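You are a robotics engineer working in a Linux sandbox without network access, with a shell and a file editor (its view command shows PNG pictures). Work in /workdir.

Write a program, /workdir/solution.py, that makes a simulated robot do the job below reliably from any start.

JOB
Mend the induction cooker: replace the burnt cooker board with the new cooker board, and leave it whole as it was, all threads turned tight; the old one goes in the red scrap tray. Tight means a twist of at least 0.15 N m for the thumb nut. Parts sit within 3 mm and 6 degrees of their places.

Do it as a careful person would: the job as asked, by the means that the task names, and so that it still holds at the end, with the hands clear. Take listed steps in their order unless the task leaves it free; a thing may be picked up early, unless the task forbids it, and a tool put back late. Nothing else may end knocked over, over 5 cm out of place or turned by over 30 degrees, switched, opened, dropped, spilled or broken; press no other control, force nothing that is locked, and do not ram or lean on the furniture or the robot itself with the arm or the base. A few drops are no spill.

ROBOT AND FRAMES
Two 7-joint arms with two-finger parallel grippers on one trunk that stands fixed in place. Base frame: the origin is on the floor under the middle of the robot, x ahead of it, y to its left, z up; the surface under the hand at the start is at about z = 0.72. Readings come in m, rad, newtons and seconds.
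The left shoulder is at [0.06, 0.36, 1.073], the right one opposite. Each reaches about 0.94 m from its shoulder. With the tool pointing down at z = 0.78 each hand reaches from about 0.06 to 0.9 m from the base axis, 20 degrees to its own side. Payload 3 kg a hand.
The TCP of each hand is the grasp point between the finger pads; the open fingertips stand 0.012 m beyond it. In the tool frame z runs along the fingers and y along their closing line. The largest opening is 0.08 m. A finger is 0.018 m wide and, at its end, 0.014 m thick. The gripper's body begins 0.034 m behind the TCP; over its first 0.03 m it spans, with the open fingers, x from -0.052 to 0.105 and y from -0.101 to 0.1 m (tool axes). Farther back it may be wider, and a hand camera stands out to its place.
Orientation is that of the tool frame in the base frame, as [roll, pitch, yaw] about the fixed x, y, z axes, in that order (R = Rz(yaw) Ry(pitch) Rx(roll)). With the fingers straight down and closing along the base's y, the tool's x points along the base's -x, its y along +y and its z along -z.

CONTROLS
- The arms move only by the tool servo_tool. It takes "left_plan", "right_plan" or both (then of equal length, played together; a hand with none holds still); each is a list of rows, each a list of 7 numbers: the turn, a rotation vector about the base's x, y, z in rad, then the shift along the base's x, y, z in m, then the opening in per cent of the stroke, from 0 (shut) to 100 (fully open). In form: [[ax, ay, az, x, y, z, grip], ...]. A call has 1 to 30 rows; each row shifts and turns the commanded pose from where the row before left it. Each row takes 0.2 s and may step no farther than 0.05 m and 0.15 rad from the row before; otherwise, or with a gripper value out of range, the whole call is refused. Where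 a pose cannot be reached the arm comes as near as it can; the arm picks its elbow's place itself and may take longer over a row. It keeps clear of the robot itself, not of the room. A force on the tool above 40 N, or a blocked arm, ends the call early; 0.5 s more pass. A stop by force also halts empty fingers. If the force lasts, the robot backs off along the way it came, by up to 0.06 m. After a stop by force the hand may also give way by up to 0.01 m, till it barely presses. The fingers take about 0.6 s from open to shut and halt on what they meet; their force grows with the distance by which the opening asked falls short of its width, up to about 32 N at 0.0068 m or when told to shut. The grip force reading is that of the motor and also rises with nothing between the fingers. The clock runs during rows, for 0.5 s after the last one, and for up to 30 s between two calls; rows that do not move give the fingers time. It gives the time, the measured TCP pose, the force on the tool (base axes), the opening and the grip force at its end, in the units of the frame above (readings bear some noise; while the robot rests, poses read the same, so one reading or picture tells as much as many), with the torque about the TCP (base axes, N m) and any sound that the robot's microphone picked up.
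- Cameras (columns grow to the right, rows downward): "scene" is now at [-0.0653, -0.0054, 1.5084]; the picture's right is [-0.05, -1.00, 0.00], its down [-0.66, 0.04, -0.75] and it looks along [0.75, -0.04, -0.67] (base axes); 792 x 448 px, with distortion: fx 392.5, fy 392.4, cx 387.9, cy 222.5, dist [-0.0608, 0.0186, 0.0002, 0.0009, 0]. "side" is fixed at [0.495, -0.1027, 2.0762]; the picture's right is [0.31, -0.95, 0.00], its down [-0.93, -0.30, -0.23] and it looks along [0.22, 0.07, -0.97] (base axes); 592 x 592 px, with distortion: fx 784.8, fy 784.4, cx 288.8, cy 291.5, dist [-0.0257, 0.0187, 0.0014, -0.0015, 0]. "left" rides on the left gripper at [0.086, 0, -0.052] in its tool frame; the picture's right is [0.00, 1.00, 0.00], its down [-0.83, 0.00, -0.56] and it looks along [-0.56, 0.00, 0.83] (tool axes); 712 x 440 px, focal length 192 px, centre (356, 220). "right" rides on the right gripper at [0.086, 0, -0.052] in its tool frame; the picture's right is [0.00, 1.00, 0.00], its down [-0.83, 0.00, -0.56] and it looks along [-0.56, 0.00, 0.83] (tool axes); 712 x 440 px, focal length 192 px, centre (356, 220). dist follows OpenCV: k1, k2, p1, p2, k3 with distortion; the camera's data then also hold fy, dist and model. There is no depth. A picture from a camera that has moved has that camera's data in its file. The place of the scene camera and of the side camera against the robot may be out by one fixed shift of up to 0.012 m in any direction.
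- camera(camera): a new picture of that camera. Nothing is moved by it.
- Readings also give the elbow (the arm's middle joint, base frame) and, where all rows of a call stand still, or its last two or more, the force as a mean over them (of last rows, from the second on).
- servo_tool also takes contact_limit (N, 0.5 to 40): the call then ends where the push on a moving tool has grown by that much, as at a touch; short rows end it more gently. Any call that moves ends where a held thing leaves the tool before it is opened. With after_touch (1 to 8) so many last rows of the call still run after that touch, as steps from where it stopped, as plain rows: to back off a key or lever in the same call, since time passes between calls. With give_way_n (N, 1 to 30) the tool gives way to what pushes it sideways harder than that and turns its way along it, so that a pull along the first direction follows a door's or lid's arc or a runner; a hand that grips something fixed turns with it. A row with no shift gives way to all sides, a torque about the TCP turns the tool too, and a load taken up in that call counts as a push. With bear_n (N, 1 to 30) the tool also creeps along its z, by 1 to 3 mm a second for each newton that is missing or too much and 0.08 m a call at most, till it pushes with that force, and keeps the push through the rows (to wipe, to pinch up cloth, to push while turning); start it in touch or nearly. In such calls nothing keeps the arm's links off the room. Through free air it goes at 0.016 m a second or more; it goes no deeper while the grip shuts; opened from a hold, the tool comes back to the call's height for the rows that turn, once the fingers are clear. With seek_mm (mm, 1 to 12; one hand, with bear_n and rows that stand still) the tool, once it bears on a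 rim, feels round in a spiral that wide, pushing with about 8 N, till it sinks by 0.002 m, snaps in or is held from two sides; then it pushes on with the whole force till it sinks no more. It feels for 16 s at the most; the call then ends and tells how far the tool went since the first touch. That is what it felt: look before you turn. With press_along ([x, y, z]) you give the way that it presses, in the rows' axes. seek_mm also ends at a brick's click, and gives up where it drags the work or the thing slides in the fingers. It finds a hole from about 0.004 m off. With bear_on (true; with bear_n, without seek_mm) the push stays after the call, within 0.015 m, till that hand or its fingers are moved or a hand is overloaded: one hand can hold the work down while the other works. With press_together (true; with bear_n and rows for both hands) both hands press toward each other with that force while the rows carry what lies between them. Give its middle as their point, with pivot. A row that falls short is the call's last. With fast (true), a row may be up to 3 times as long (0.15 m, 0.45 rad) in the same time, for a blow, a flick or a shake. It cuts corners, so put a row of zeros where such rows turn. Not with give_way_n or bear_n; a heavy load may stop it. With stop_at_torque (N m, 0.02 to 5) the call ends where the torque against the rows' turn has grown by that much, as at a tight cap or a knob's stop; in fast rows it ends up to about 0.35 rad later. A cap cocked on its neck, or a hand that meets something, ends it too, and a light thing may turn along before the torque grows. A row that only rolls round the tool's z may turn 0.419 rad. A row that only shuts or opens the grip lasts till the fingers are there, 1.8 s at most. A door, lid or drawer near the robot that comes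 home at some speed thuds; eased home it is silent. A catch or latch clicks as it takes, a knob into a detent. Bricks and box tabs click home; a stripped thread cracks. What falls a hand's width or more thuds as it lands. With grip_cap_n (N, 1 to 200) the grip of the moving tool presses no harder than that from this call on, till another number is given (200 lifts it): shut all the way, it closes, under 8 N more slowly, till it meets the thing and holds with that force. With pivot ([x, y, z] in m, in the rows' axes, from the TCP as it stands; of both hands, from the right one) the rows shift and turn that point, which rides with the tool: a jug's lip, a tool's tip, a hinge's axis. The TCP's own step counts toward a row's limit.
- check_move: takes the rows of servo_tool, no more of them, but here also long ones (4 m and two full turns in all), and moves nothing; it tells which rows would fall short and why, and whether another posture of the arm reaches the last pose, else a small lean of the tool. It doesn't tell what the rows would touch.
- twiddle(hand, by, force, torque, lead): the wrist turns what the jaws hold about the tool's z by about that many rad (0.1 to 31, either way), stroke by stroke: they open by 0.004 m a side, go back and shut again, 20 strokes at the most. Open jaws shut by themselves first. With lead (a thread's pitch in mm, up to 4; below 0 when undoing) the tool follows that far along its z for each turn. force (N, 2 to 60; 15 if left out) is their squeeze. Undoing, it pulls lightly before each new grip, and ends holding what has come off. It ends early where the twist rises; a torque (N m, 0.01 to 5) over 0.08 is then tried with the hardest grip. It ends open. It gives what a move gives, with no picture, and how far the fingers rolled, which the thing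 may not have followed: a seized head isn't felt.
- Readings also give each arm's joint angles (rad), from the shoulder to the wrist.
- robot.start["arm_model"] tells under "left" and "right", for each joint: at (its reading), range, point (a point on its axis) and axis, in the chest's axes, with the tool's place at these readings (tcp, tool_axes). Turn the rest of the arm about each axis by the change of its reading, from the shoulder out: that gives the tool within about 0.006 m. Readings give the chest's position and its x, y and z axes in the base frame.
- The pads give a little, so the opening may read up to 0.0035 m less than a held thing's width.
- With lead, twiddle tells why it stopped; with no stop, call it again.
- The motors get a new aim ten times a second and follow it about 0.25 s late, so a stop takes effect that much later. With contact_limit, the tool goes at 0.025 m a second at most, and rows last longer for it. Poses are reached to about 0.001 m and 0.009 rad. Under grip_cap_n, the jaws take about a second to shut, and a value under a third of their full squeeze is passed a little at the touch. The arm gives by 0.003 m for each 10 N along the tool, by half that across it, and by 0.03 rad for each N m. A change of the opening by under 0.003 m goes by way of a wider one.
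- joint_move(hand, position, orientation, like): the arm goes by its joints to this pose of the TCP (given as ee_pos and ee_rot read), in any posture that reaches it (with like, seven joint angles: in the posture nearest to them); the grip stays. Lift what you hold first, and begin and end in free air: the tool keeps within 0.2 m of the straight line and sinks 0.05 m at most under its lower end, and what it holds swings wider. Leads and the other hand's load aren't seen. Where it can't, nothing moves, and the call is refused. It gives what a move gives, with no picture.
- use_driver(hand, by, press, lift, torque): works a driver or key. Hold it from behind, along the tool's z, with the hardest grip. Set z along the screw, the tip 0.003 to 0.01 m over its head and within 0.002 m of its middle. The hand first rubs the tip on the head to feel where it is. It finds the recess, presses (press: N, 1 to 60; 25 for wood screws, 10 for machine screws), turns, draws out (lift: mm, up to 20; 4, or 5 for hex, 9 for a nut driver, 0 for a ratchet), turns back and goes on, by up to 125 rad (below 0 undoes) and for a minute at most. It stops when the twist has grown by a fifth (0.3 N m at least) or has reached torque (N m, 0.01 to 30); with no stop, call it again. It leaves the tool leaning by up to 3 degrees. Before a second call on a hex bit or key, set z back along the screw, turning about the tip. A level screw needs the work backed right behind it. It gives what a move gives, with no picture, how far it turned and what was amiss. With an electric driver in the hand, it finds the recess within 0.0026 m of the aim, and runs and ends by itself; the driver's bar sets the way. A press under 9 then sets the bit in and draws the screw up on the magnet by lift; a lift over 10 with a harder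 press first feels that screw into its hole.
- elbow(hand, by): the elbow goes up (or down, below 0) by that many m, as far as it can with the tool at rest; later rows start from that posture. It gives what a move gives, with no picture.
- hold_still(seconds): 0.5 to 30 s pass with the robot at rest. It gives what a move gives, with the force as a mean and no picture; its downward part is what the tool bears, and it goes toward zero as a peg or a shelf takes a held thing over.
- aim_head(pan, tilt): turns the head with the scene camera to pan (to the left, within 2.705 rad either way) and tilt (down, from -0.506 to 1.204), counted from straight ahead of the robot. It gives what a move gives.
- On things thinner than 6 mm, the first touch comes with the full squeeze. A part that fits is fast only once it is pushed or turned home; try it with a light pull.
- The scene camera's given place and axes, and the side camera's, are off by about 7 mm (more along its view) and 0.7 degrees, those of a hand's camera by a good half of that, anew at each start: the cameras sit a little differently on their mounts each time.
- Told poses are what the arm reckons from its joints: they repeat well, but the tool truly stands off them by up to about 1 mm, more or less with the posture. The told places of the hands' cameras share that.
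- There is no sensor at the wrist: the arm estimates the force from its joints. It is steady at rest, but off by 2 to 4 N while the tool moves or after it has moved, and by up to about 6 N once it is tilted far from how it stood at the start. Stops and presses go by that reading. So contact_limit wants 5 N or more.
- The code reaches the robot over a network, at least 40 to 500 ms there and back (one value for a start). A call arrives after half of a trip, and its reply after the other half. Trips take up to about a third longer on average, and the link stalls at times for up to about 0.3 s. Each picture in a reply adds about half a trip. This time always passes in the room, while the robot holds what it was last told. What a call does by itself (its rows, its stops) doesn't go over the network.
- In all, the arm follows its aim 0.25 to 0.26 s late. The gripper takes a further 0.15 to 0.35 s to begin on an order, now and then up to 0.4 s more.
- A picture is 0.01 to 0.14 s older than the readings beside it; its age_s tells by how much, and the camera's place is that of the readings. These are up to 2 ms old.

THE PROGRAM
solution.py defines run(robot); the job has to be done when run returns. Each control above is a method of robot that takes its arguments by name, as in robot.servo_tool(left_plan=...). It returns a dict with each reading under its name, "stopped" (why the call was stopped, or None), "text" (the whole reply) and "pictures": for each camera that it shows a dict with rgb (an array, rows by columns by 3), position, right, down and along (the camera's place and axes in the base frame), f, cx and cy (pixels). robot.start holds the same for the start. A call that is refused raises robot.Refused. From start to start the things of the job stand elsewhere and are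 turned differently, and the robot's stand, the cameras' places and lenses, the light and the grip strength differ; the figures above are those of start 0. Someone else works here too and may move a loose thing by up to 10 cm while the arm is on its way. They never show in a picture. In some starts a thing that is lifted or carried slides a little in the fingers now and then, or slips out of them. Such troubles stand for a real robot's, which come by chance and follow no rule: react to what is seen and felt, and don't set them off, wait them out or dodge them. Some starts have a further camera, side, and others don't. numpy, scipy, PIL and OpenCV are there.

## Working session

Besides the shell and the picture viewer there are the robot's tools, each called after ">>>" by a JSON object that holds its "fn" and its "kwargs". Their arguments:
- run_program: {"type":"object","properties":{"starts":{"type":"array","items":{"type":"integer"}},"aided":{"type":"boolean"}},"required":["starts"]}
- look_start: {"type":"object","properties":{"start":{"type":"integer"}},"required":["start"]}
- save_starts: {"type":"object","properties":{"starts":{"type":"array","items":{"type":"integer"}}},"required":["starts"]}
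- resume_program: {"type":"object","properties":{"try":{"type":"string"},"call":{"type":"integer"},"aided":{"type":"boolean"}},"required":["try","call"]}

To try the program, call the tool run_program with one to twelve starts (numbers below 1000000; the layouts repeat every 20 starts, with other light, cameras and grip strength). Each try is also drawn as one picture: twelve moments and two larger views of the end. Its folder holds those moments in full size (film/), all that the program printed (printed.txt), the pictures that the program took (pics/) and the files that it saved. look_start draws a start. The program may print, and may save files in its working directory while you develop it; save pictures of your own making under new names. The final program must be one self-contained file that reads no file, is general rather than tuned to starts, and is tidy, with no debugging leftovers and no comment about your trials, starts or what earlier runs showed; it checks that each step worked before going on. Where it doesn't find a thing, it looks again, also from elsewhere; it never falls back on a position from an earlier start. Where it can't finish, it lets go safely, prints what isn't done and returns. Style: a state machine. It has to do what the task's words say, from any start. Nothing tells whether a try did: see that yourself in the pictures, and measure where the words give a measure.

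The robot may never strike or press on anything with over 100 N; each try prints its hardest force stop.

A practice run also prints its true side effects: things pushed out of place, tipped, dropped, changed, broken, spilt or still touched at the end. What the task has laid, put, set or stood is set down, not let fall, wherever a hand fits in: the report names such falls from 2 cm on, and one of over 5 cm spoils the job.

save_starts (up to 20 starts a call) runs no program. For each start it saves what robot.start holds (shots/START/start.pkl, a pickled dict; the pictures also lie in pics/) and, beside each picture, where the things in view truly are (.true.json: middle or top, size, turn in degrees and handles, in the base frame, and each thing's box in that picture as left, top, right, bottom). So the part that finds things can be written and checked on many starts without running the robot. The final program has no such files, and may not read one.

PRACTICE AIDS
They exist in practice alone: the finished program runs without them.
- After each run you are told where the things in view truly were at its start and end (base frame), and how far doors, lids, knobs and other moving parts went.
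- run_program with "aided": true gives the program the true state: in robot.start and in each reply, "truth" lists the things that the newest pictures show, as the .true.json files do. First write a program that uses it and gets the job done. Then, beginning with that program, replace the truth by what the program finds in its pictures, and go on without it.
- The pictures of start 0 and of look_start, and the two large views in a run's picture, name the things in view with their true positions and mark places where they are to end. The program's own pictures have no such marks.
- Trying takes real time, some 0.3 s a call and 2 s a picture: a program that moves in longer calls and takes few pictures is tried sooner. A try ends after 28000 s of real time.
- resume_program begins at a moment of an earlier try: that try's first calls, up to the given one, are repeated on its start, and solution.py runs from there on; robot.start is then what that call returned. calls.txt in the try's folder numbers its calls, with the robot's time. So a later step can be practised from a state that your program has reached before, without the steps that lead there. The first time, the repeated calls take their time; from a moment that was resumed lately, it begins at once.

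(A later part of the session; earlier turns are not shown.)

```bash
cd /workdir && cat src/c_parts.py src/d_*.py
```

```text
# All parts have x away from the robot and z up when they are in their places.
STUDS = np.array([(63.2, -79, 0), (-82.1, 0, 0), (63.2, 79, 0)]) * MM
NUT_SEATS = STUDS + UP * 44 * MM
COIL_SEAT = np.array([12, 0, 38]) * MM
BOARD_SEAT = np.array([70, 0, 10]) * MM
COOKER_HALF = np.array([135, 120]) * MM
FRONT_WALL = np.array([-133.5, 0, 0]) * MM
TRAY_ROOM = np.array([68, 82]) * MM  # to either side of its middle, for the board


def cooker_shape():
    shape = Shape()
    shape.rectangle((-135.3, 135.3), (-120.3, 120.3), 30, BRIGHT, step=8, corner=20)
    shape.rectangle((-132.2, 132.2), (-117.1, 117.1), 30, DARK, step=8, corner=17)
    for sign in (-1, 1):
        shape.box(sorted((sign * 132.6, sign * 134.6)), (-110, 110), (0, 29.5))
        shape.box((-125, 125), sorted((sign * 117.6, sign * 119.6)), (0, 29.5))
    shape.box((-128, 128), (-113, 113), (0, 6))
    shape.circle(-45.1, 60.1, 25.6, 40, DARK, drop=18.6, step=5)  # fan
    shape.circle(-45.1, 60.1, 25.1, 11.1, BRIGHT)
    shape.cylinder(-45.1, 60.1, 39, (7, 24.5))
    for y in -36.1 - 7.01 * np.arange(10):  # vent slots
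        for sign in (-1, 1):
            shape.line((-45.1 + 25 * sign, y - 1, 7.1), (-45.1 + 25 * sign, y + 1, 7.1), (sign, 0, 0), DARK)
            shape.line((-66, y + 1.45 * sign, 7.1), (-24, y + 1.45 * sign, 7.1), (0, sign, 0), DARK, step=20)
    shape.rectangle((-126, -104.4), (-94.9, 94.9), 15.5, YELLOW, step=7)  # control strip
    shape.rectangle((-122.9, -109.5), (-18, 18), 21.3, DARK, drop=5.8)
    shape.box((-122.4, -110), (-17.5, 17.5), (15, 20.8))
    shape.box((-125.5, -105), (-94.5, 94.5), (7, 15))
    for x, y, _ in STUDS / MM:
        shape.cylinder(x, y, 7, (0, 38))
        shape.cylinder(x, y, 2.5, (38, 51))
    return shape


def coil_shape():
    shape = Shape()
    shape.circle(0, 0, 7.2, 72.8, COPPER, step=8)
    shape.circle(0, 0, 4, 76.9, DARK, drop=2.7, step=8)
    for angle in np.radians(range(30, 360, 60)):  # spokes
        along, across = rotation(UP * angle).T[:2]
        for sign in (-1, 1):
            start = sign * 1.7 * across + 8.7 * UP
            shape.line(start + 24 * along, start + 68 * along, sign * across, -COPPER, drop=1.5, step=6)
    for x, y, _ in (STUDS - COIL_SEAT) / MM:  # lugs
        angle = math.atan2(y, x)
        along, across = rotation(UP * angle).T[:2]
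        shape.circle(x, y, 6.2, 11, DARK, drop=5.3, step=2, arc=math.degrees(angle) + np.array([-120, 120]))
        shape.cylinder(x, y, 10.4, (1.5, 5.7))
        for sign in (-1, 1):
            start = sign * 8.6 * across + 6.2 * UP
            shape.line(start + 78 * along, start + 86 * along, sign * across, DARK, drop=5.3, step=3)
    for y in (-35, 35):  # ends of the leads
        shape.cylinder(99, y, 4, (1, 4))
    for radius, top in ((76, 3.5), (72, 6.7), (13, 21)):
        shape.cylinder(0, 0, radius, (1.8, top))
    return shape


def nut_shape():
    shape = Shape()
    for z, radius in ((14.9, 11.3), (5.6, 11.3), (0.2, 7.3)):
        shape.circle(0, 0, z, radius, BRASS, step=2.5)
    for z in (15, 0):
        shape.circle(0, 0, z, 3.0, DARK, step=1)
    shape.cylinder(0, 0, 10.8, (6, 14.6))
    shape.cylinder(0, 0, 6.8, (0.4, 6))
    return shape


def board_shape(colour):
    shape = Shape()
    shape.rectangle((-50.3, 50.3), (-65.4, 65.4), 1.7, colour, corner=2)
    shape.rectangle((10.6, 38.7), (43.1, 56.9), 22.5, DARK, drop=20.8, step=3)  # black capacitor
    if colour is GREEN:  # the holes and the yellow capacitor do not stand out on brown
        shape.rectangle((-31.2, -5.3), (-58.6, -45.9), 17.7, COPPER, drop=16, step=3)
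        for x, y in ((22, -56.2), (-41.1, 56.2)):
            shape.circle(x, y, 1.7, 2.7, colour, step=2, hole=True)
    for x in 4.78 * np.arange(-4, 5):  # fins of the heat sink
        for sign in (-1, 1):
            shape.line((x + 1.1 * sign, -24, 24.2), (x + 1.1 * sign, 24, 24.2), (sign, 0, 0), BRIGHT, step=24)
            shape.line((x - 0.5, 25.4 * sign, 24.2), (x + 0.5, 25.4 * sign, 24.2), (0, sign, 0), BRIGHT)
    shape.box((-49.5, 49.5), (-64.5, 64.5), (0, 1.2))
    shape.box((-20, 20), (-26, 26), (0, 23.7))
    shape.box((-30.7, -5.8), (-58.1, -46.4), (0, 17.2))
    shape.box((11.1, 38.2), (43.6, 56.4), (0, 22))
    for x, y, radius, top in ((41, -35, 3, 28), (41, 35, 3, 28), (-12, 51, 11, 9), (-40, -37, 4, 12), (-40, -48, 4, 12)):
        shape.cylinder(x, y, radius, (0, top))
    return shape


def tray_shape():
    shape = Shape()
    shape.rectangle((-80, 80), (-100, 100), 22, RED, corner=15)
    for sign in (-1, 1):
        shape.box(sorted((sign * 77, sign * 79)), (-90, 90), (0, 21))
        shape.box((-70, 70), sorted((sign * 97, sign * 99)), (0, 21))
    return shape


def whole_shape():
    """The cooker with its coil and nuts in place."""
    shape = cooker_shape()
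    shape.include(coil_shape(), COIL_SEAT)
    for seat in NUT_SEATS:
        shape.include(nut_shape(), seat)
    return shape


def hand_blocks(opening):
    """Corners of the convex blocks that cover the gripper, in the tool frame."""
    blocks = [[(x, y, z) for x in (-50, 25) for y in (-100, 100) for z in (-60, -37)]]
    for sign in (-1, 1):
        inner = opening / 2 / MM
        blocks.append([(x, sign * (inner + y), z) for x in (-8.5, 8.5) for y in (0.5, 14) for z in (-6, 10)])
        blocks.append([(x, sign * (inner + y), z) for x in (-9, 10)
                       for y, z in ((9, -5), (14, -5), (16, -38), (31, -38), (31, -27))])
    return [np.array(block) * MM for block in blocks]


def hand_meets(points, width, opening):
    """Whether the hand, coming along its z and closing to the width, runs into points in its frame."""
    x, y, z = points.T / MM
    fingers = (np.abs(x) < 10.5) & (np.abs(y) > width / 2 / MM)
    fingers &= z < np.interp(np.abs(y) - opening / 2 / MM, (15.5, 16, 32, 33), (13, -4, -26, -1000))
    return np.any(fingers | (x > -53) & (x < 106) & (np.abs(y) < 102) & (z < -33))


# ------------------------------------------------------------------ vision

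CELL = 2 * MM
GRID = np.dstack(np.meshgrid(np.arange(0.4, 1.06, CELL), np.arange(-0.75, 0.75, CELL), indexing="ij"))


class View:
    """A picture with the pose of its camera and, for a hand camera, of the tool."""

    def __init__(self, picture, mount=np.eye(4), camera_in_tool=None, opening=0.0):
        axes = np.column_stack([picture[name] for name in ("right", "down", "along")])
        self.told = frame(Rotation.from_matrix(axes).as_matrix(), picture["position"])
        self.pose = self.told @ mount
        self.focal = np.array([picture["f"], picture.get("fy", picture["f"])], float)
        self.centre = np.array([picture["cx"], picture["cy"]], float)
        rgb = np.asarray(picture["rgb"], np.float32)
        if any(picture.get("dist", ())):
            lens = np.column_stack([np.diag([*self.focal, 0])[:, :2], [*self.centre, 1]])
            rgb = cv2.undistort(rgb, lens, np.array(picture["dist"], float))
        self.rgb = cv2.GaussianBlur(rgb, (0, 0), 0.6)
        self.clear = np.zeros(rgb.shape[:2], np.uint8)
        self.clear[4:-4, 4:-4] = 1
        self.opening = opening
        self.tool = None if camera_in_tool is None else self.told @ inverse(camera_in_tool)
        if self.tool is not None:
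            for corners in hand_blocks(opening):
                outline = cv2.convexHull(np.int32(self.project(carry(self.tool, corners))))
                cv2.fillConvexPoly(self.clear, outline, 0)
                cv2.polylines(self.clear, [outline], True, 0, 5)

    def pixels(self, local):
        depth = np.maximum(local[..., 2], 0.005)
        return np.stack([self.centre[i] + self.focal[i] * local[..., i] / depth for i in (0, 1)], axis=-1)

    def project(self, points):
        return self.pixels(carry(inverse(self.pose), points))

    def colours(self, pixels, image=None):
        """Interpolated values at a two-dimensional array of pixel places."""
        image = self.rgb if image is None else image
        return cv2.remap(image, np.float32(pixels), None, cv2.INTER_LINEAR)

    def shows(self, pixels):
        return cv2.remap(self.clear, np.float32(pixels), None, cv2.INTER_NEAREST) > 0

    def from_above(self, z):
        """The colours at the points of GRID on a level plane, and which of them are in view."""
        points = np.dstack([GRID, np.full(GRID.shape[:2], z)])
        pixels = self.project(points)
        return self.colours(pixels), self.shows(pixels) & ((points - self.pose[:3, 3]) @ self.pose[:3, 2] > 0.02)

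    def cells(self, has_colour, z):
        """Which points of GRID, on a level plane, are seen in a colour."""
        colours, shown = self.from_above(z)
        mask = np.uint8(has_colour(*np.moveaxis(colours + 4.0, 2, 0)) & shown)
        return cv2.morphologyEx(mask, cv2.MORPH_CLOSE, np.ones((3, 3), np.uint8))

    def patches(self, has_colour, z):
        """The middles of the patches of a colour on a level plane, the largest first."""
        mask = cv2.morphologyEx(self.cells(has_colour, z), cv2.MORPH_CLOSE, np.ones((9, 9), np.uint8))
        _, _, sizes, middles = cv2.connectedComponentsWithStats(mask)
        areas = sizes[:, cv2.CC_STAT_AREA] * CELL ** 2
        return [GRID[0, 0] + CELL * middles[i, ::-1] for i in np.argsort(-areas) if i and areas[i] > 0.001]

    def share_of(self, has_colour, points):
        return has_colour(*(self.colours(self.project(points)[None])[0] + 4.0).T).mean()

    def edges(self, shape, pose, others=()):
        """The visible edge points of a part, with their pixels, outward normals and colours."""
        eye = carry(inverse(pose), self.pose[:3, 3])
        top, foot, along, outward, colour = np.split(shape.edges, 5, axis=1)
        points = np.where(((eye - top) * outward).sum(1, keepdims=True) > 0, foot, top)
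        world = carry(pose, points)
        pixels = self.project(world)
        tangent = self.project(carry(pose, points + 0.2 * MM * along)) - pixels
        normal = tangent[:, ::-1] * (1, -1) / (np.linalg.norm(tangent, axis=1, keepdims=True) + 1e-9)
        aside = self.project(carry(pose, points + 0.2 * MM * outward)) - pixels
        normal *= np.sign((normal * aside).sum(1, keepdims=True))
        seen = ~shape.hides(points, eye) & ((world - self.pose[:3, 3]) @ self.pose[:3, 2] > 0.015)
        seen &= self.shows(pixels[None])[0]
        for other, other_pose in others:
            back = inverse(other_pose)
            seen &= ~other.hides(carry(back, world), carry(back, self.pose[:3, 3]))
        return points[seen], pixels[seen], normal[seen], colour[seen]

    def match(self, shape, pose, reach, others=()):
        """Where each visible edge point is found along its normal, within `reach` pixels."""
        points, pixels, normal, colour = self.edges(shape, pose, others)
        if not len(points):
            return points, pixels, normal, np.zeros(0)
        steps = np.arange(-reach - 1.5, reach + 1.6, 0.5)
        profile = self.colours(pixels[:, None] + steps[:, None] * normal[:, None])
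        slope = excess(profile[:, :-4], profile[:, 4:], colour[:, None])
        contrast = (slope / (profile[:, 2:-2] @ BRIGHT + 25.0))[:, 1:-1]
        before, middle, after = slope[:, :-2], slope[:, 1:-1], slope[:, 2:]
        offsets = steps[3:-3]
        merit = np.sqrt(np.clip(contrast, 0, 0.6)) * np.exp(-0.5 * (offsets / reach) ** 2)
        best = np.argmax(merit * (middle >= before) * (middle > after), axis=1)
        pick = np.arange(len(best)), best
        bend = np.minimum(before[pick] - 2 * middle[pick] + after[pick], -1e-6)
        offset = offsets[best] + 0.25 * np.clip((before[pick] - after[pick]) / bend, -1, 1)
        is_peak = (middle[pick] >= before[pick]) & (middle[pick] > after[pick])
        weight = is_peak * np.clip((contrast[pick] - 0.03) / 0.12, 0, 1)
        return points, pixels + offset[:, None] * normal, normal, weight


def adjust(place, spread, reaches):
    """Finds the parameters for which shapes agree best with the edges in their views.

    place(parameters) lists (view, camera pose, shape, part pose, other parts);
    spread is how far each parameter may be from zero. Returns the parameters and, for
    each entry, how many edge points were in view and how many of them agree.
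    """
    spread = np.asarray(spread, float)
    free = np.flatnonzero(spread)
    values = np.zeros(len(spread))

    def misses(trial):
        return np.concatenate([((view.pixels(carry(inverse(camera) @ pose, points)) - found) * normal).sum(1)
                               for (view, camera, _, pose, _), (points, found, normal, _)
                               in zip(place(trial), matches)])

    for reach in reaches:
        matches = []
        for view, camera, shape, pose, others in place(values):
            view.pose = camera
            matches.append(view.match(shape, pose, reach, others))
        strength = np.concatenate([match[3] for match in matches])
        miss = misses(values)
        slopes = np.column_stack([(misses(values + 1e-5 * row) - miss) / 1e-5 for row in np.eye(len(values))[free]])
        step = np.zeros(len(free))
        for _ in range(6):
            weight = strength / (1 + ((miss + slopes @ step) / (0.3 * reach)) ** 2) ** 1.5
            system = slopes.T @ (slopes * weight[:, None]) + np.diag(spread[free] ** -2)
            step = -np.linalg.solve(system, slopes.T @ (weight * miss) + values[free] / spread[free] ** 2)
        values[free] += step
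    agree = strength * (np.abs(misses(values)) < 0.9)
    ends = np.cumsum([len(match[3]) for match in matches])[:-1]
    return values, np.array([(len(part), part.sum()) for part in np.split(agree, ends)])


def refine(views, shape, pose, spread, others=(), reaches=(5, 4, 3, 2, 2, 1.5)):
    """The pose of a part near the given one, and the share of its edges that bear it out."""
    def place(step):
        return [(view, view.pose, shape, nudged(pose, step), others) for view in views]

    step, counts = adjust(place, spread, reaches)
    seen, agree = counts.sum(0)
    return nudged(pose, step), agree / max(seen, 0.15 * len(shape.edges) * len(views))


def square(radius, step):
    """Level shifts that fill a square."""
    line = np.arange(-round(radius / step), round(radius / step) + 1) * step
    return np.array([(x, y, 0.0) for x in line for y in line])


def search(views, shape, poses, shifts, step, others=()):
    """Each pose with the shift that puts most contrast on its edges, the best poses first.

    `step` is how far the best of these may still be from the truth.
    """
    scores = np.zeros((len(poses), len(shifts)))
    for view in views:
        scale = view.focal[0] * step / np.linalg.norm(poses[0][:3, 3] + shifts.mean(0) - view.pose[:3, 3])
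        soft = cv2.GaussianBlur(view.rgb, (0, 0), max(0.5, 0.5 * scale))
        for score, pose in zip(scores, poses):
            points, _, normal, colour = view.edges(shape, pose, others)
            if len(points) > 0.1 * len(shape.edges):
                pixels = view.project(carry(pose, points) + shifts[:, None])
                inner, outer = (view.colours(pixels + side * max(1.0, scale) * normal, soft) for side in (-1, 1))
                contrast = excess(inner, outer, colour) / ((inner + outer) @ np.float32(BRIGHT / 2) + 25.0)
                score += (np.clip(contrast, -0.1, 0.3) * view.shows(pixels)).mean(1)
    return [level(*shifts[scores[i].argmax()]) @ poses[i] for i in np.argsort(-scores.max(1))]
```

```bash
cd /workdir && cat src/e_part.py
```

```text
# ------------------------------------------------------------------- parts

TABLE = 0.72
TABLE_TOP = np.insert(GRID[::4, ::4].reshape(-1, 2), 2, TABLE, axis=1)
LIKELY, SURE = 0.5, 0.72  # shares of a part's visible edges that are found
ANY_WAY = (10 * MM, 10 * MM, 10 * MM, 0.1, 0.1, 0.1)  # how far a pose may be off
ON_TABLE = (10 * MM, 10 * MM, 0.5 * MM, 0.002, 0.002, 0.1)
ALONG_AXIS = (0.2 * MM, 0.2 * MM, 5 * MM, 0, 0, 0)
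NEAR = 0.22  # from the hand; farther off, things are easily mistaken


def is_copper(r, g, b):
    return (r > 1.5 * g) & (g > 1.15 * b)


def is_green(r, g, b):
    return (g > 1.25 * r) & (g > 1.25 * b)


def is_red(r, g, b):
    return (r > 1.65 * g) & (b > 0.87 * g)


def is_brown(r, g, b):
    return (r > 0.95 * g) & (r < 1.8 * g) & (g > 1.4 * b)


def is_brass(r, g, b):
    return is_brown(r, g, b) & (r < 1.55 * g)


class Status(Enum):
    LOST = "has to be looked for"
    BURIED = "cannot be got at while the coil is in"
    STRAY = "lies where it is in the way"
    LOOSE = "lies apart"
    HELD = "is in a hand"
    MOUNTED = "is in its seat"
    TIGHT = "is screwed down"
    SCRAPPED = "lies in the tray"


class Part:
    """A thing of the job: how it looks, how it is gripped and where it was last seen."""

    spread, likely = ANY_WAY, LIKELY
    heights = (5 * MM, 35 * MM)  # above the table, at which it is looked for
    look_alikes = (math.pi,)  # turns after which it looks much the same

    def __init__(self, parts, name, shape, has_colour, seat=None):
        self.parts, self.name, self.shape, self.has_colour, self.seat = parts, name, shape, has_colour, seat
        self.status, self.pose, self.in_hand, self.hunch = Status.LOST, None, None, None
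        parts.append(self)

    @property
    def place(self):
        return self.pose[:3, 3]

    @property
    def is_mounted(self):
        return self.status in (Status.MOUNTED, Status.TIGHT)

    @property
    def is_known(self):
        return self.status not in (Status.LOST, Status.BURIED)

    @property
    def neighbours(self):
        return [part for part in self.parts if part is not self and part.is_known]

    @property
    def others(self):
        return [(part.shape, part.pose) for part in self.neighbours]

    def underside(self, pose):
        return carry(pose, self.shape.edges[:, :3])[:, 2].min()

    def footprint(self, pose, margin=0.0):
        """Which points of GRID are under the part, or within the margin of it."""
        cells = (carry(pose, self.shape.edges[:, :3])[:, :2] - GRID[0, 0]) / CELL
        outline, mask = cv2.convexHull(np.int32(cells[:, ::-1])), np.zeros(GRID.shape[:2], np.uint8)
        cv2.fillConvexPoly(mask, outline, 1)
        return cv2.polylines(mask, [outline], True, 1, 1 + 2 * round(margin / CELL)) > 0

    def is_in_range(self, point, view):
        """Only a first, rough sight of a part may be from afar."""
        return self.pose is None or gap(point, view.tool[:3, 3]) < NEAR + self.radius / 4

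    def may_be(self, pose, views):
        """False out of range, seen edge-on, down in the table, or where a part of its kind is known to be."""
        eye = carry(inverse(pose), views[-1].pose[:3, 3])
        unlikely = eye[2] < 0.35 * np.linalg.norm(eye) or self.underside(pose) < TABLE - 12 * MM
        taken = any(type(part) is type(self) and np.linalg.norm(part.place - pose[:3, 3]) < self.radius
                    for part in self.neighbours)
        return self.pose is None or self.is_in_range(pose[:3, 3], views[-1]) and not unlikely and not taken

    def covered(self, pose):
        """The share of the part's edges that would be in the table, or in or under another part."""
        points = carry(pose, self.shape.edges[:, :3])
        inside = points[:, 2] < TABLE - 2 * MM
        for shape, other in self.others:
            inside |= shape.hides(carry(inverse(other), points), UP)
        return inside.mean()

    def best_fit(self, views, guesses, spread=None, best=(None, 0.0)):
        """The pose, refined from one of the guesses, with the greatest share of edges; and that share."""
        fits = [refine(views, self.shape, guess, spread or self.spread, self.others) for guess in guesses]
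        return max([best] + [fit for fit in fits if self.may_be(fit[0], views)], key=lambda fit: fit[1])

    def accept(self, fit, least=LIKELY):
        if fit[1] > least:
            self.pose = fit[0]
        return fit[1] > least

    def guesses_near(self, views, pose):
        poses = [nudged(pose, (0, 0, dz * self.spread[2], 0, 0, yaw))
                 for dz in (-0.6, 0, 0.6) for yaw in (-0.1, -0.05, 0, 0.05, 0.1)]
        return search(views, self.shape, poses, square(12 * MM, 1.5 * MM), 1.5 * MM, self.others)[:2]

    def track(self, view):
        """Takes the pose from a picture, near the last one; tells whether the part was recognised."""
        fit = self.best_fit([view], [self.pose] + [level(*self.place, heading(self.pose))] * (0.02 < tilt(self.pose) < 0.2))
        if fit[1] < SURE:
            fit = self.best_fit([view], self.guesses_near([view], self.pose), best=fit)
        return self.accept(fit, self.likely)

    def track_in_hand(self, view):
        self.pose = view.tool @ self.in_hand
        return self.track(view)

    def level_poses(self, view):
        """Rough poses: around the last place, then at patches of the part's colour."""
        areas = [] if self.pose is None else [((*self.place[:2], TABLE + self.heights[0]), 0.11)]
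        for z in np.add(TABLE, self.heights):
            patches = [patch for patch in view.patches(self.has_colour, z + 12 * MM) if self.is_in_range(patch, view)]
            areas += [((*patch, z), 0.048) for patch in patches[:4]]
        for point, radius in areas:
            poses = [level(*point, yaw) for yaw in np.radians(range(-180, 180, 8))]
            yield from search([view], self.shape, poses, square(radius, 6 * MM), 6 * MM, self.others)[:2]

    def tilted_poses(self, views, pose):
        """Rough poses for a part that has come to rest on the edge of something."""
        leans = [(x, y) for x, y, _ in square(0.6, 0.15) if math.hypot(x, y) < 0.62]
        poses = [frame(rotation((*lean, 0)), (*pose[:2, 3], TABLE)) @ level(0, 0, 0, heading(pose) + yaw)
                 for lean in leans for yaw in (-0.12, 0, 0.12)]
        shifts = np.vstack([square(24 * MM, 4 * MM) + UP * z * MM for z in range(5, 55, 8)])
        return search(views, self.shape, poses, shifts, 4 * MM, self.others)[:4]

    def find(self, views, least):
        """Looks for the part all over the pictures; tells whether it was recognised."""
        may_lean = self.spread is ANY_WAY
        fits = [self.best_fit(views, [self.hunch] * (len(views) > 1 and self.hunch is not None))]

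        def try_out(rough_poses):
            for rough in rough_poses:
                fits.append(self.best_fit(views, [rough] + self.guesses_near(views, rough)))
                fits.sort(key=lambda fit: -fit[1])
                if fits[0][1] > SURE:
                    break

        try_out(self.level_poses(views[-1]))
        tried = []
        while may_lean and len(views) > 1 and len(tried) < 3 and fits[0][1] < SURE - 0.1 * len(tried):
            fresh = [pose for pose in [fit[0] for fit in fits] + [self.pose]
                     if pose is not None and all(gap(pose[:3, 3], place) > 12 * MM for place in tried)]
            if not fresh:
                break
            tried.append(fresh[0][:3, 3])
            try_out(self.tilted_poses(views, fresh[0]))
        best, before = fits[0], 0.0
        while best[1] > before + 0.02:
            pose, before = best
            variants = [pose @ turned(UP * yaw) for yaw in self.look_alikes]
            if may_lean:
                variants += [pose @ turned(lean) for lean in square(0.1, 0.1)]
                variants += [level(*shift) @ pose for shift in 4 * MM * np.vstack([np.eye(3), -np.eye(3)])]
            best = self.best_fit(views, variants, best=best)
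        self.hunch = best[0]
        return self.accept(best, least)

    def fits_seat(self, error):
        """Whether a pose, given in the frame of the seat, is that of a mounted part."""
        return np.linalg.norm(error[:3, 3]) < 2.5 * MM and np.linalg.norm(rotation_vector(error[:3, :3])) < 0.035

    def holds(self):
        """The poses of the tool, in the part's frame, with which the part can be put in its seat."""
        return [pose_of((0, 0, self.grip_height, turn, 0, 0)) for turn in self.grip_turns]

    def makeshift_holds(self):
        """Tool poses and widths that serve only to lay the part down anew."""
        return []

    def has_room(self, tool, width, opening):
        points = np.vstack([TABLE_TOP] + [carry(pose, shape.tops) for shape, pose in self.others])
        return not hand_meets(carry(inverse(tool), points), width, opening)

    def lying(self):
        """How the held part can be laid on a level plane through the origin."""
        return np.eye(4)


class Cooker(Part):
    radius, spread, heights = 0.18, ON_TABLE, (0.0,)
    look_alikes = (math.pi / 2, math.pi, -math.pi / 2)


class WholeCooker(Cooker):
    """As it appears to a camera whose mount is not yet known."""

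    spread, heights = ANY_WAY, (-7 * MM, 7 * MM)


class Tray(Part):
    radius, spread, heights = 0.125, ON_TABLE, (0.0,)


class Coil(Part):
    radius, width, grip_height = 0.11, 25.5 * MM, 21.5 * MM
    grip_turns = (0.0, math.pi / 2, -math.pi / 2, math.pi)
    look_alikes = np.radians(range(60, 360, 60))
    entry = 17 * MM


class Board(Part):
    radius, width, grip_height = 0.085, 40 * MM, 20 * MM
    grip_turns = (math.pi / 2, -math.pi / 2)
    entry = 14 * MM

    def may_be(self, pose, views):
        """The two boards are told apart by their colour."""
        green = max(view.share_of(is_green, carry(pose, square(45 * MM, 9 * MM))) for view in views) > 0.1
        return green == (self.has_colour is is_green) and super().may_be(pose, views) and self.covered(raised(pose, 10 * MM)) < 0.4


class Nut(Part):
    radius, width, grip_height = 0.011, 21 * MM, 16.5 * MM
    grip_turns = np.radians(range(0, 360, 15))
    middle, thickness = UP * 10 * MM, 14.5 * MM
    pitches = np.radians([-24, 45])  # of the tool, with which the hand stays off the table

    @property
    def spread(self):
        lean = 0.05 if tilt(self.pose) > 0.01 else 0
        return 10 * MM, 10 * MM, 0.5 * MM, lean, lean, lean

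    @property
    def likely(self):
        """On its side, it shows fewer of its edges."""
        return LIKELY - 0.1 * (tilt(self.pose) > 0.5)

    def may_be(self, pose, views):
        """False where it does not look like brass, or would be inside something else."""
        brass = [view.share_of(is_brass, carry(pose, self.middle + square(6 * MM, 3 * MM))) > 0.25 for view in views]
        return (len(views) == 1 or sum(brass) > 1) and self.covered(pose) < 0.2

    def guesses_near(self, views, pose):
        return search(views, self.shape, [pose], square(12 * MM, MM), MM, self.others)

    def track_in_hand(self, view):
        """The fingers centre it between them; it can only slide down."""
        pose = view.tool @ level(0, -carry(self.in_hand, UP * self.thickness / 2)[1], 0) @ self.in_hand
        return self.accept(self.best_fit([view], [raised(pose, -dz * MM) for dz in (0, 3, 6)], ALONG_AXIS))

    def brass_lumps(self, views):
        """Points that several views show in brass, the nearest to the last place first."""
        heights = TABLE + np.arange(7, 65, 6) * MM
        both = [np.float32(sum(view.cells(is_brass, z) for view in views) > 1) for z in heights]
        lumps = np.array([cv2.GaussianBlur(cells, (0, 0), 2.5) - 0.5 * cv2.GaussianBlur(cells, (0, 0), 7) for cells in both])
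        peaks = np.argwhere((lumps > 0.2) & (lumps == ndimage.maximum_filter(lumps, (3, 11, 11))))
        points = [np.r_[GRID[row, column], heights[layer]] for layer, row, column in peaks]
        return sorted(points, key=lambda point: gap(point, self.place))[:16]

    def find(self, views, least):
        """It may lie any way up, and it is too small to be placed from one picture."""
        attitudes = [rotation(UP * yaw) @ rotation((0, angle, 0)) for angle in np.radians([0, 25, 52, 90, 125, 155, 180])
                     for yaw in np.linspace(0, math.tau, 1 + int(15 * math.sin(angle)), endpoint=False)]
        shifts = np.vstack([square(8 * MM, 2 * MM) + UP * dz * MM for dz in (-6, -3, 0, 3, 6)])
        best = None, 0.0
        for point in self.brass_lumps(views):
            poses = [frame(axes, point - axes @ self.middle) for axes in attitudes]
            best = self.best_fit(views, search(views, self.shape, poses, shifts, 1.5 * MM, self.others)[:5], ANY_WAY, best)
            if best[1] > SURE:
                break
        if best[1] > LIKELY and tilt(best[0]) < 0.15:
            best = self.best_fit(views, [level(*best[0][:3, 3])], (*ANY_WAY[:3], 0, 0, 0))
        return self.accept(best, least + 0.05)

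    def fits_seat(self, error):
        return math.hypot(*error[:2, 3]) < 3 * MM and -2 * MM < error[2, 3] < 9 * MM and tilt(error) < 0.2

    def makeshift_holds(self):
        """By the rim, so that pitching the tool will right it; failing that, by the two faces."""
        axis, middle = self.pose[:3, 2], carry(self.pose, self.middle)
        yaw, flat = math.atan2(-axis[1], -axis[0]), abs(axis[2]) > 0.9
        rim = self.grip_turns if flat else (0, math.pi)
        ways = [(turn, max(self.pitches[0], -tilt(self.pose)), self.width) for turn in (rim if flat else (0,))]
        ways += [(turn, 0, self.width) for turn in rim]
        if abs(axis[2]) < 0.2:
            middle = carry(self.pose, UP * 9 * MM)
            ways += [(turn, 0, self.thickness) for turn in (math.pi / 2, -math.pi / 2)]
        return [(pose_of((*middle, yaw + turn, 0, 0)) @ turned((0, pitch, 0)) @ level(aside * MM, 0, -back * MM), width)
                for turn, pitch, width in ways
                for aside in (0, -3, 3, -6, 6) for back in ((6.5, 9, 12) if flat else (6.5, 9))]

    def lying(self):
        """As nearly upright as the hand can lay it, and leaning, if at all, toward -x."""
        x, _, z = self.in_hand[:3, 2]
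        pitch = np.clip(math.atan2(x, -z) * math.hypot(x, z), *self.pitches)
        pose = frame(FINGERS_DOWN @ rotation((0, pitch, 0)) @ self.in_hand[:3, :3], (0, 0, 0))
        if tilt(pose) < 0.03:
            return np.eye(4)
        return level(0, 0, -self.underside(pose), -math.atan2(-pose[1, 2], -pose[0, 2])) @ pose
```

```bash
cd /workdir && cat src/f_arm.py
```

```text
# -------------------------------------------------------------------- arms

HAND_CAMERA = frame(np.column_stack([(0, 1, 0), (-0.8269, 0, -0.5624), (-0.5624, 0, 0.8269)]), (0.0865, 0, -0.0517))
REACH = 0.785  # from above the shoulder, with the fingers straight down
WRIST_LENGTH = 0.207
FULL_OPENING = 0.08
EASY_TWIST = 2.1  # to either side of the wrist's easiest yaw
STROKE = 4.0
TRAVEL_Z = TABLE + 0.12


class Setback(Exception):
    """A step did not work as it should."""


class Arm:
    def __init__(self, robot, name):
        self.robot, self.name = robot, name
        self.side = 1 if name == "left" else -1
        self.shoulder = np.array([0.06, 0.36 * self.side])
        self.mount = np.eye(4)  # of the hand camera, against its told pose
        self.bare = None  # the points of GRID where it last saw nothing but the table's top
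        self.load, self.load_width = None, 0.0
        self.read(robot.start)
        self.aim, self.opening = self.measured, FULL_OPENING

    def read(self, reply):
        def reading(name):
            return np.array(reply[f"{self.name}_{name}"], float)

        self.pose = frame(Rotation.from_euler("xyz", reading("ee_rot")).as_matrix(), reading("ee_pos"))
        self.measured = aim_of(self.pose, self.bearing(self.pose[:3, 3]) + self.side * reading("joint angles")[6])
        self.width = float(reading("gripper_width"))
        self.twist = reading("ft_torque")[2]
        self.elbow_out = self.side * carry(inverse(level(*self.shoulder, 0, self.bearing(self.measured))), reading("elbow"))[1]
        if self.load:
            self.load.pose = self.pose @ self.load.in_hand

    def take(self, part):
        part.status, part.in_hand = Status.HELD, inverse(self.pose) @ part.pose
        self.load, self.load_width = part, self.width

    def give_up_load(self, status):
        self.load.status, self.load = status, None

    @property
    def is_holding(self):
        return self.load is not None and self.width > 0.6 * self.load_width

    def look(self):
        picture = self.robot.camera(camera=self.name)["pictures"][self.name]
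        return View(picture, self.mount, HAND_CAMERA, self.width)

    def bearing(self, point):
        return math.atan2(point[1] - self.shoulder[1], point[0] - self.shoulder[0])

    def reaches(self, point, beyond=0.0):
        return gap(point, self.shoulder) < REACH + beyond

    def within_reach(self, point):
        """The nearest place, seen from above, that the fingers reach straight down."""
        return self.shoulder + (point[:2] - self.shoulder) * min(1.0, REACH / gap(point, self.shoulder))

    def easy_yaw(self, point):
        return self.bearing(point) - 0.25 * self.side

    def stroke_yaws(self, point):
        """The clockwise and the anticlockwise end of a stroke of the wrist."""
        return self.bearing(point) - 0.6 * self.side + np.array([-0.5, 0.5]) * STROKE

    def aim_for(self, pose):
        """The aim for a tool pose, leaning outward as far as the reach demands."""
        aim = aim_of(pose, self.easy_yaw(pose[:3, 3]))
        bearing = self.bearing(aim)
        outward = np.array([math.sin(bearing), -math.cos(bearing)])
        needed = math.asin(np.clip((gap(aim, self.shoulder) - REACH - 5 * MM) / WRIST_LENGTH, -1, 0.6))
        aim[4:] += outward * max(0.0, needed - aim[4:] @ outward)
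        return aim

    def strain(self, pose):
        return abs(self.aim_for(pose)[3] - self.easy_yaw(pose[:3, 3]))

    def rows(self, aim=None, opening=None, pace=0.04, turn=0.14):
        """The rows that lead in a straight line from the last aim to this one."""
        start = self.aim
        self.aim = start if aim is None else np.array(aim, float)
        self.opening = self.opening if opening is None else min(opening, FULL_OPENING)
        change = self.aim - start
        count = math.ceil(max(np.linalg.norm(change[:3]) / pace,
                              (abs(change[3]) + np.linalg.norm(change[4:])) / turn, 0.5) - 1e-6)
        poses = [pose_of(start + change * k / count) for k in range(count + 1)]
        return [[*rotation_vector(b[:3, :3] @ a[:3, :3].T), *(change[:3] / count), 100 * self.opening / FULL_OPENING]
                for a, b in zip(poses, poses[1:])]

    def play(self, rows, **limits):
        """Tells whether one of the limits ended the move. Any other stop is a setback."""
        for first in range(0, len(rows), 30):
            plan = {f"{self.name}_plan": np.array(rows[first:first + 30]).tolist()}
            reply = self.robot.servo_tool(**plan, **limits)
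            self.read(reply)
            if reply["stopped"]:
                self.aim = self.measured
                if "asked" not in reply["stopped"]:
                    raise Setback(reply["stopped"].split(";")[0])
                return True
        if np.linalg.norm(self.aim[:3] - self.measured[:3]) > 10 * MM:
            self.aim = self.measured
            raise Setback(f"the {self.name} arm fell short of its aim")
        return False

    def changed(self, dz=0.0, yaw=None):
        """The present aim, higher by dz and, if given, with another yaw."""
        return np.r_[self.aim[:2], self.aim[2] + dz, self.aim[3] if yaw is None else yaw, self.aim[4:]]

    def rise(self, dz, pace=0.02, **limits):
        return self.play(self.rows(self.changed(dz), pace=pace), **limits)

    def set_jaws(self, opening):
        self.play(self.rows(opening=opening))

    def tuck_elbow(self):
        """Turns of the wrist swing the elbow outward, where a wall may be."""
        for _ in range(3):
            if self.elbow_out > 0.04:
                self.read(self.robot.elbow(hand=self.name, by=0.2))
                self.aim = self.measured

    def travel(self, aim, height=TRAVEL_Z, opening=None, pace=0.04):
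        """Goes up to the height, over to the place and, if the aim is lower, down to it."""
        above = np.r_[aim[:2], max(aim[2], height), aim[3:]]
        while aim[1] * self.side > 0.39 and (self.aim[3] - aim[3]) * self.side > 1.2:  # far out, turn in stages
            self.travel(np.r_[above[:3], self.aim[3] - self.side, above[4:]], height, opening, pace)
        rows = self.rows(self.changed(height - self.aim[2]), pace=pace / 2) if self.aim[2] < height - MM else []
        rows += self.rows(above, opening, pace)
        self.play(rows + (self.rows(aim, pace=pace / 2) if aim[2] < height else []))
        self.tuck_elbow()

    def look_from(self, point, z, twist=0.0):
        """A picture from above a point, with the wrist twisted so much toward the other arm."""
        place = self.within_reach(point)
        self.travel(np.r_[place, z, self.bearing(place) - twist * self.side, 0, 0], opening=None if self.load else FULL_OPENING)
        return self.look()

    def park(self):
        aim = np.array([0.52, 0.38 * self.side, TABLE + 0.24, 0, 0, 0])
        if not np.allclose(aim, self.aim):
            self.travel(aim)

    def look_over_table(self):
        self.park()
        colours, shown = self.look().from_above(TABLE)
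        colours = cv2.GaussianBlur(colours, (0, 0), 1.0) + 4.0
        own_side = np.linalg.norm(GRID - (0.7, 0.35 * self.side), axis=2) < 0.25
        ratios = np.log(colours / np.median(colours[shown & own_side], axis=0))
        self.bare = shown & (np.ptp(ratios, axis=2) < 0.3) & (ratios.mean(2) > -0.75)

    def steered(self, view, pose):
        """The aim that takes the tool from where it was in the view to the pose."""
        return self.aim + aim_of(pose, self.aim[3]) - aim_of(view.tool, self.aim[3])

    def descend(self, aim):
        """A short move near things, which must not touch any before its very end."""
        touched = self.play(self.rows(aim, pace=3 * MM, turn=0.05), contact_limit=9)
        if touched and np.linalg.norm(self.measured[:3] - aim[:3]) > 1.5 * MM:
            raise Setback("the hand met something on its way down")

    def touch_down(self, depth):
        return self.rise(-depth, pace=0.7 * MM, contact_limit=6)

    def regrip(self, yaw, dz=0.0):
        """Opens the jaws a little and turns them back round a nut."""
        self.play(self.rows(opening=Nut.width + 8 * MM) + self.rows(self.changed(dz, yaw), turn=0.41))

    def comes_free(self):
        """Pulls lightly at the gripped nut. A nut on its thread holds the hand back."""
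        z = self.measured[2]
        self.rise(2.6 * MM, pace=1.3 * MM)
        free = self.measured[2] - z > 1.7 * MM
        if not free:
            self.rise(-2.6 * MM)
        return free

    def felt_twist(self):
        """Shuts the jaws on a nut and turns on in small steps; tells the twist that the nut stood against."""
        def creep():
            self.play(self.rows(self.changed(0.0, self.aim[3] - 0.04), turn=0.02))
            return self.twist

        idle = np.mean([creep() for _ in range(7)])
        self.set_jaws(0)
        return np.convolve([creep() - idle for _ in range(16)], np.ones(3) / 3, "valid").max()
```

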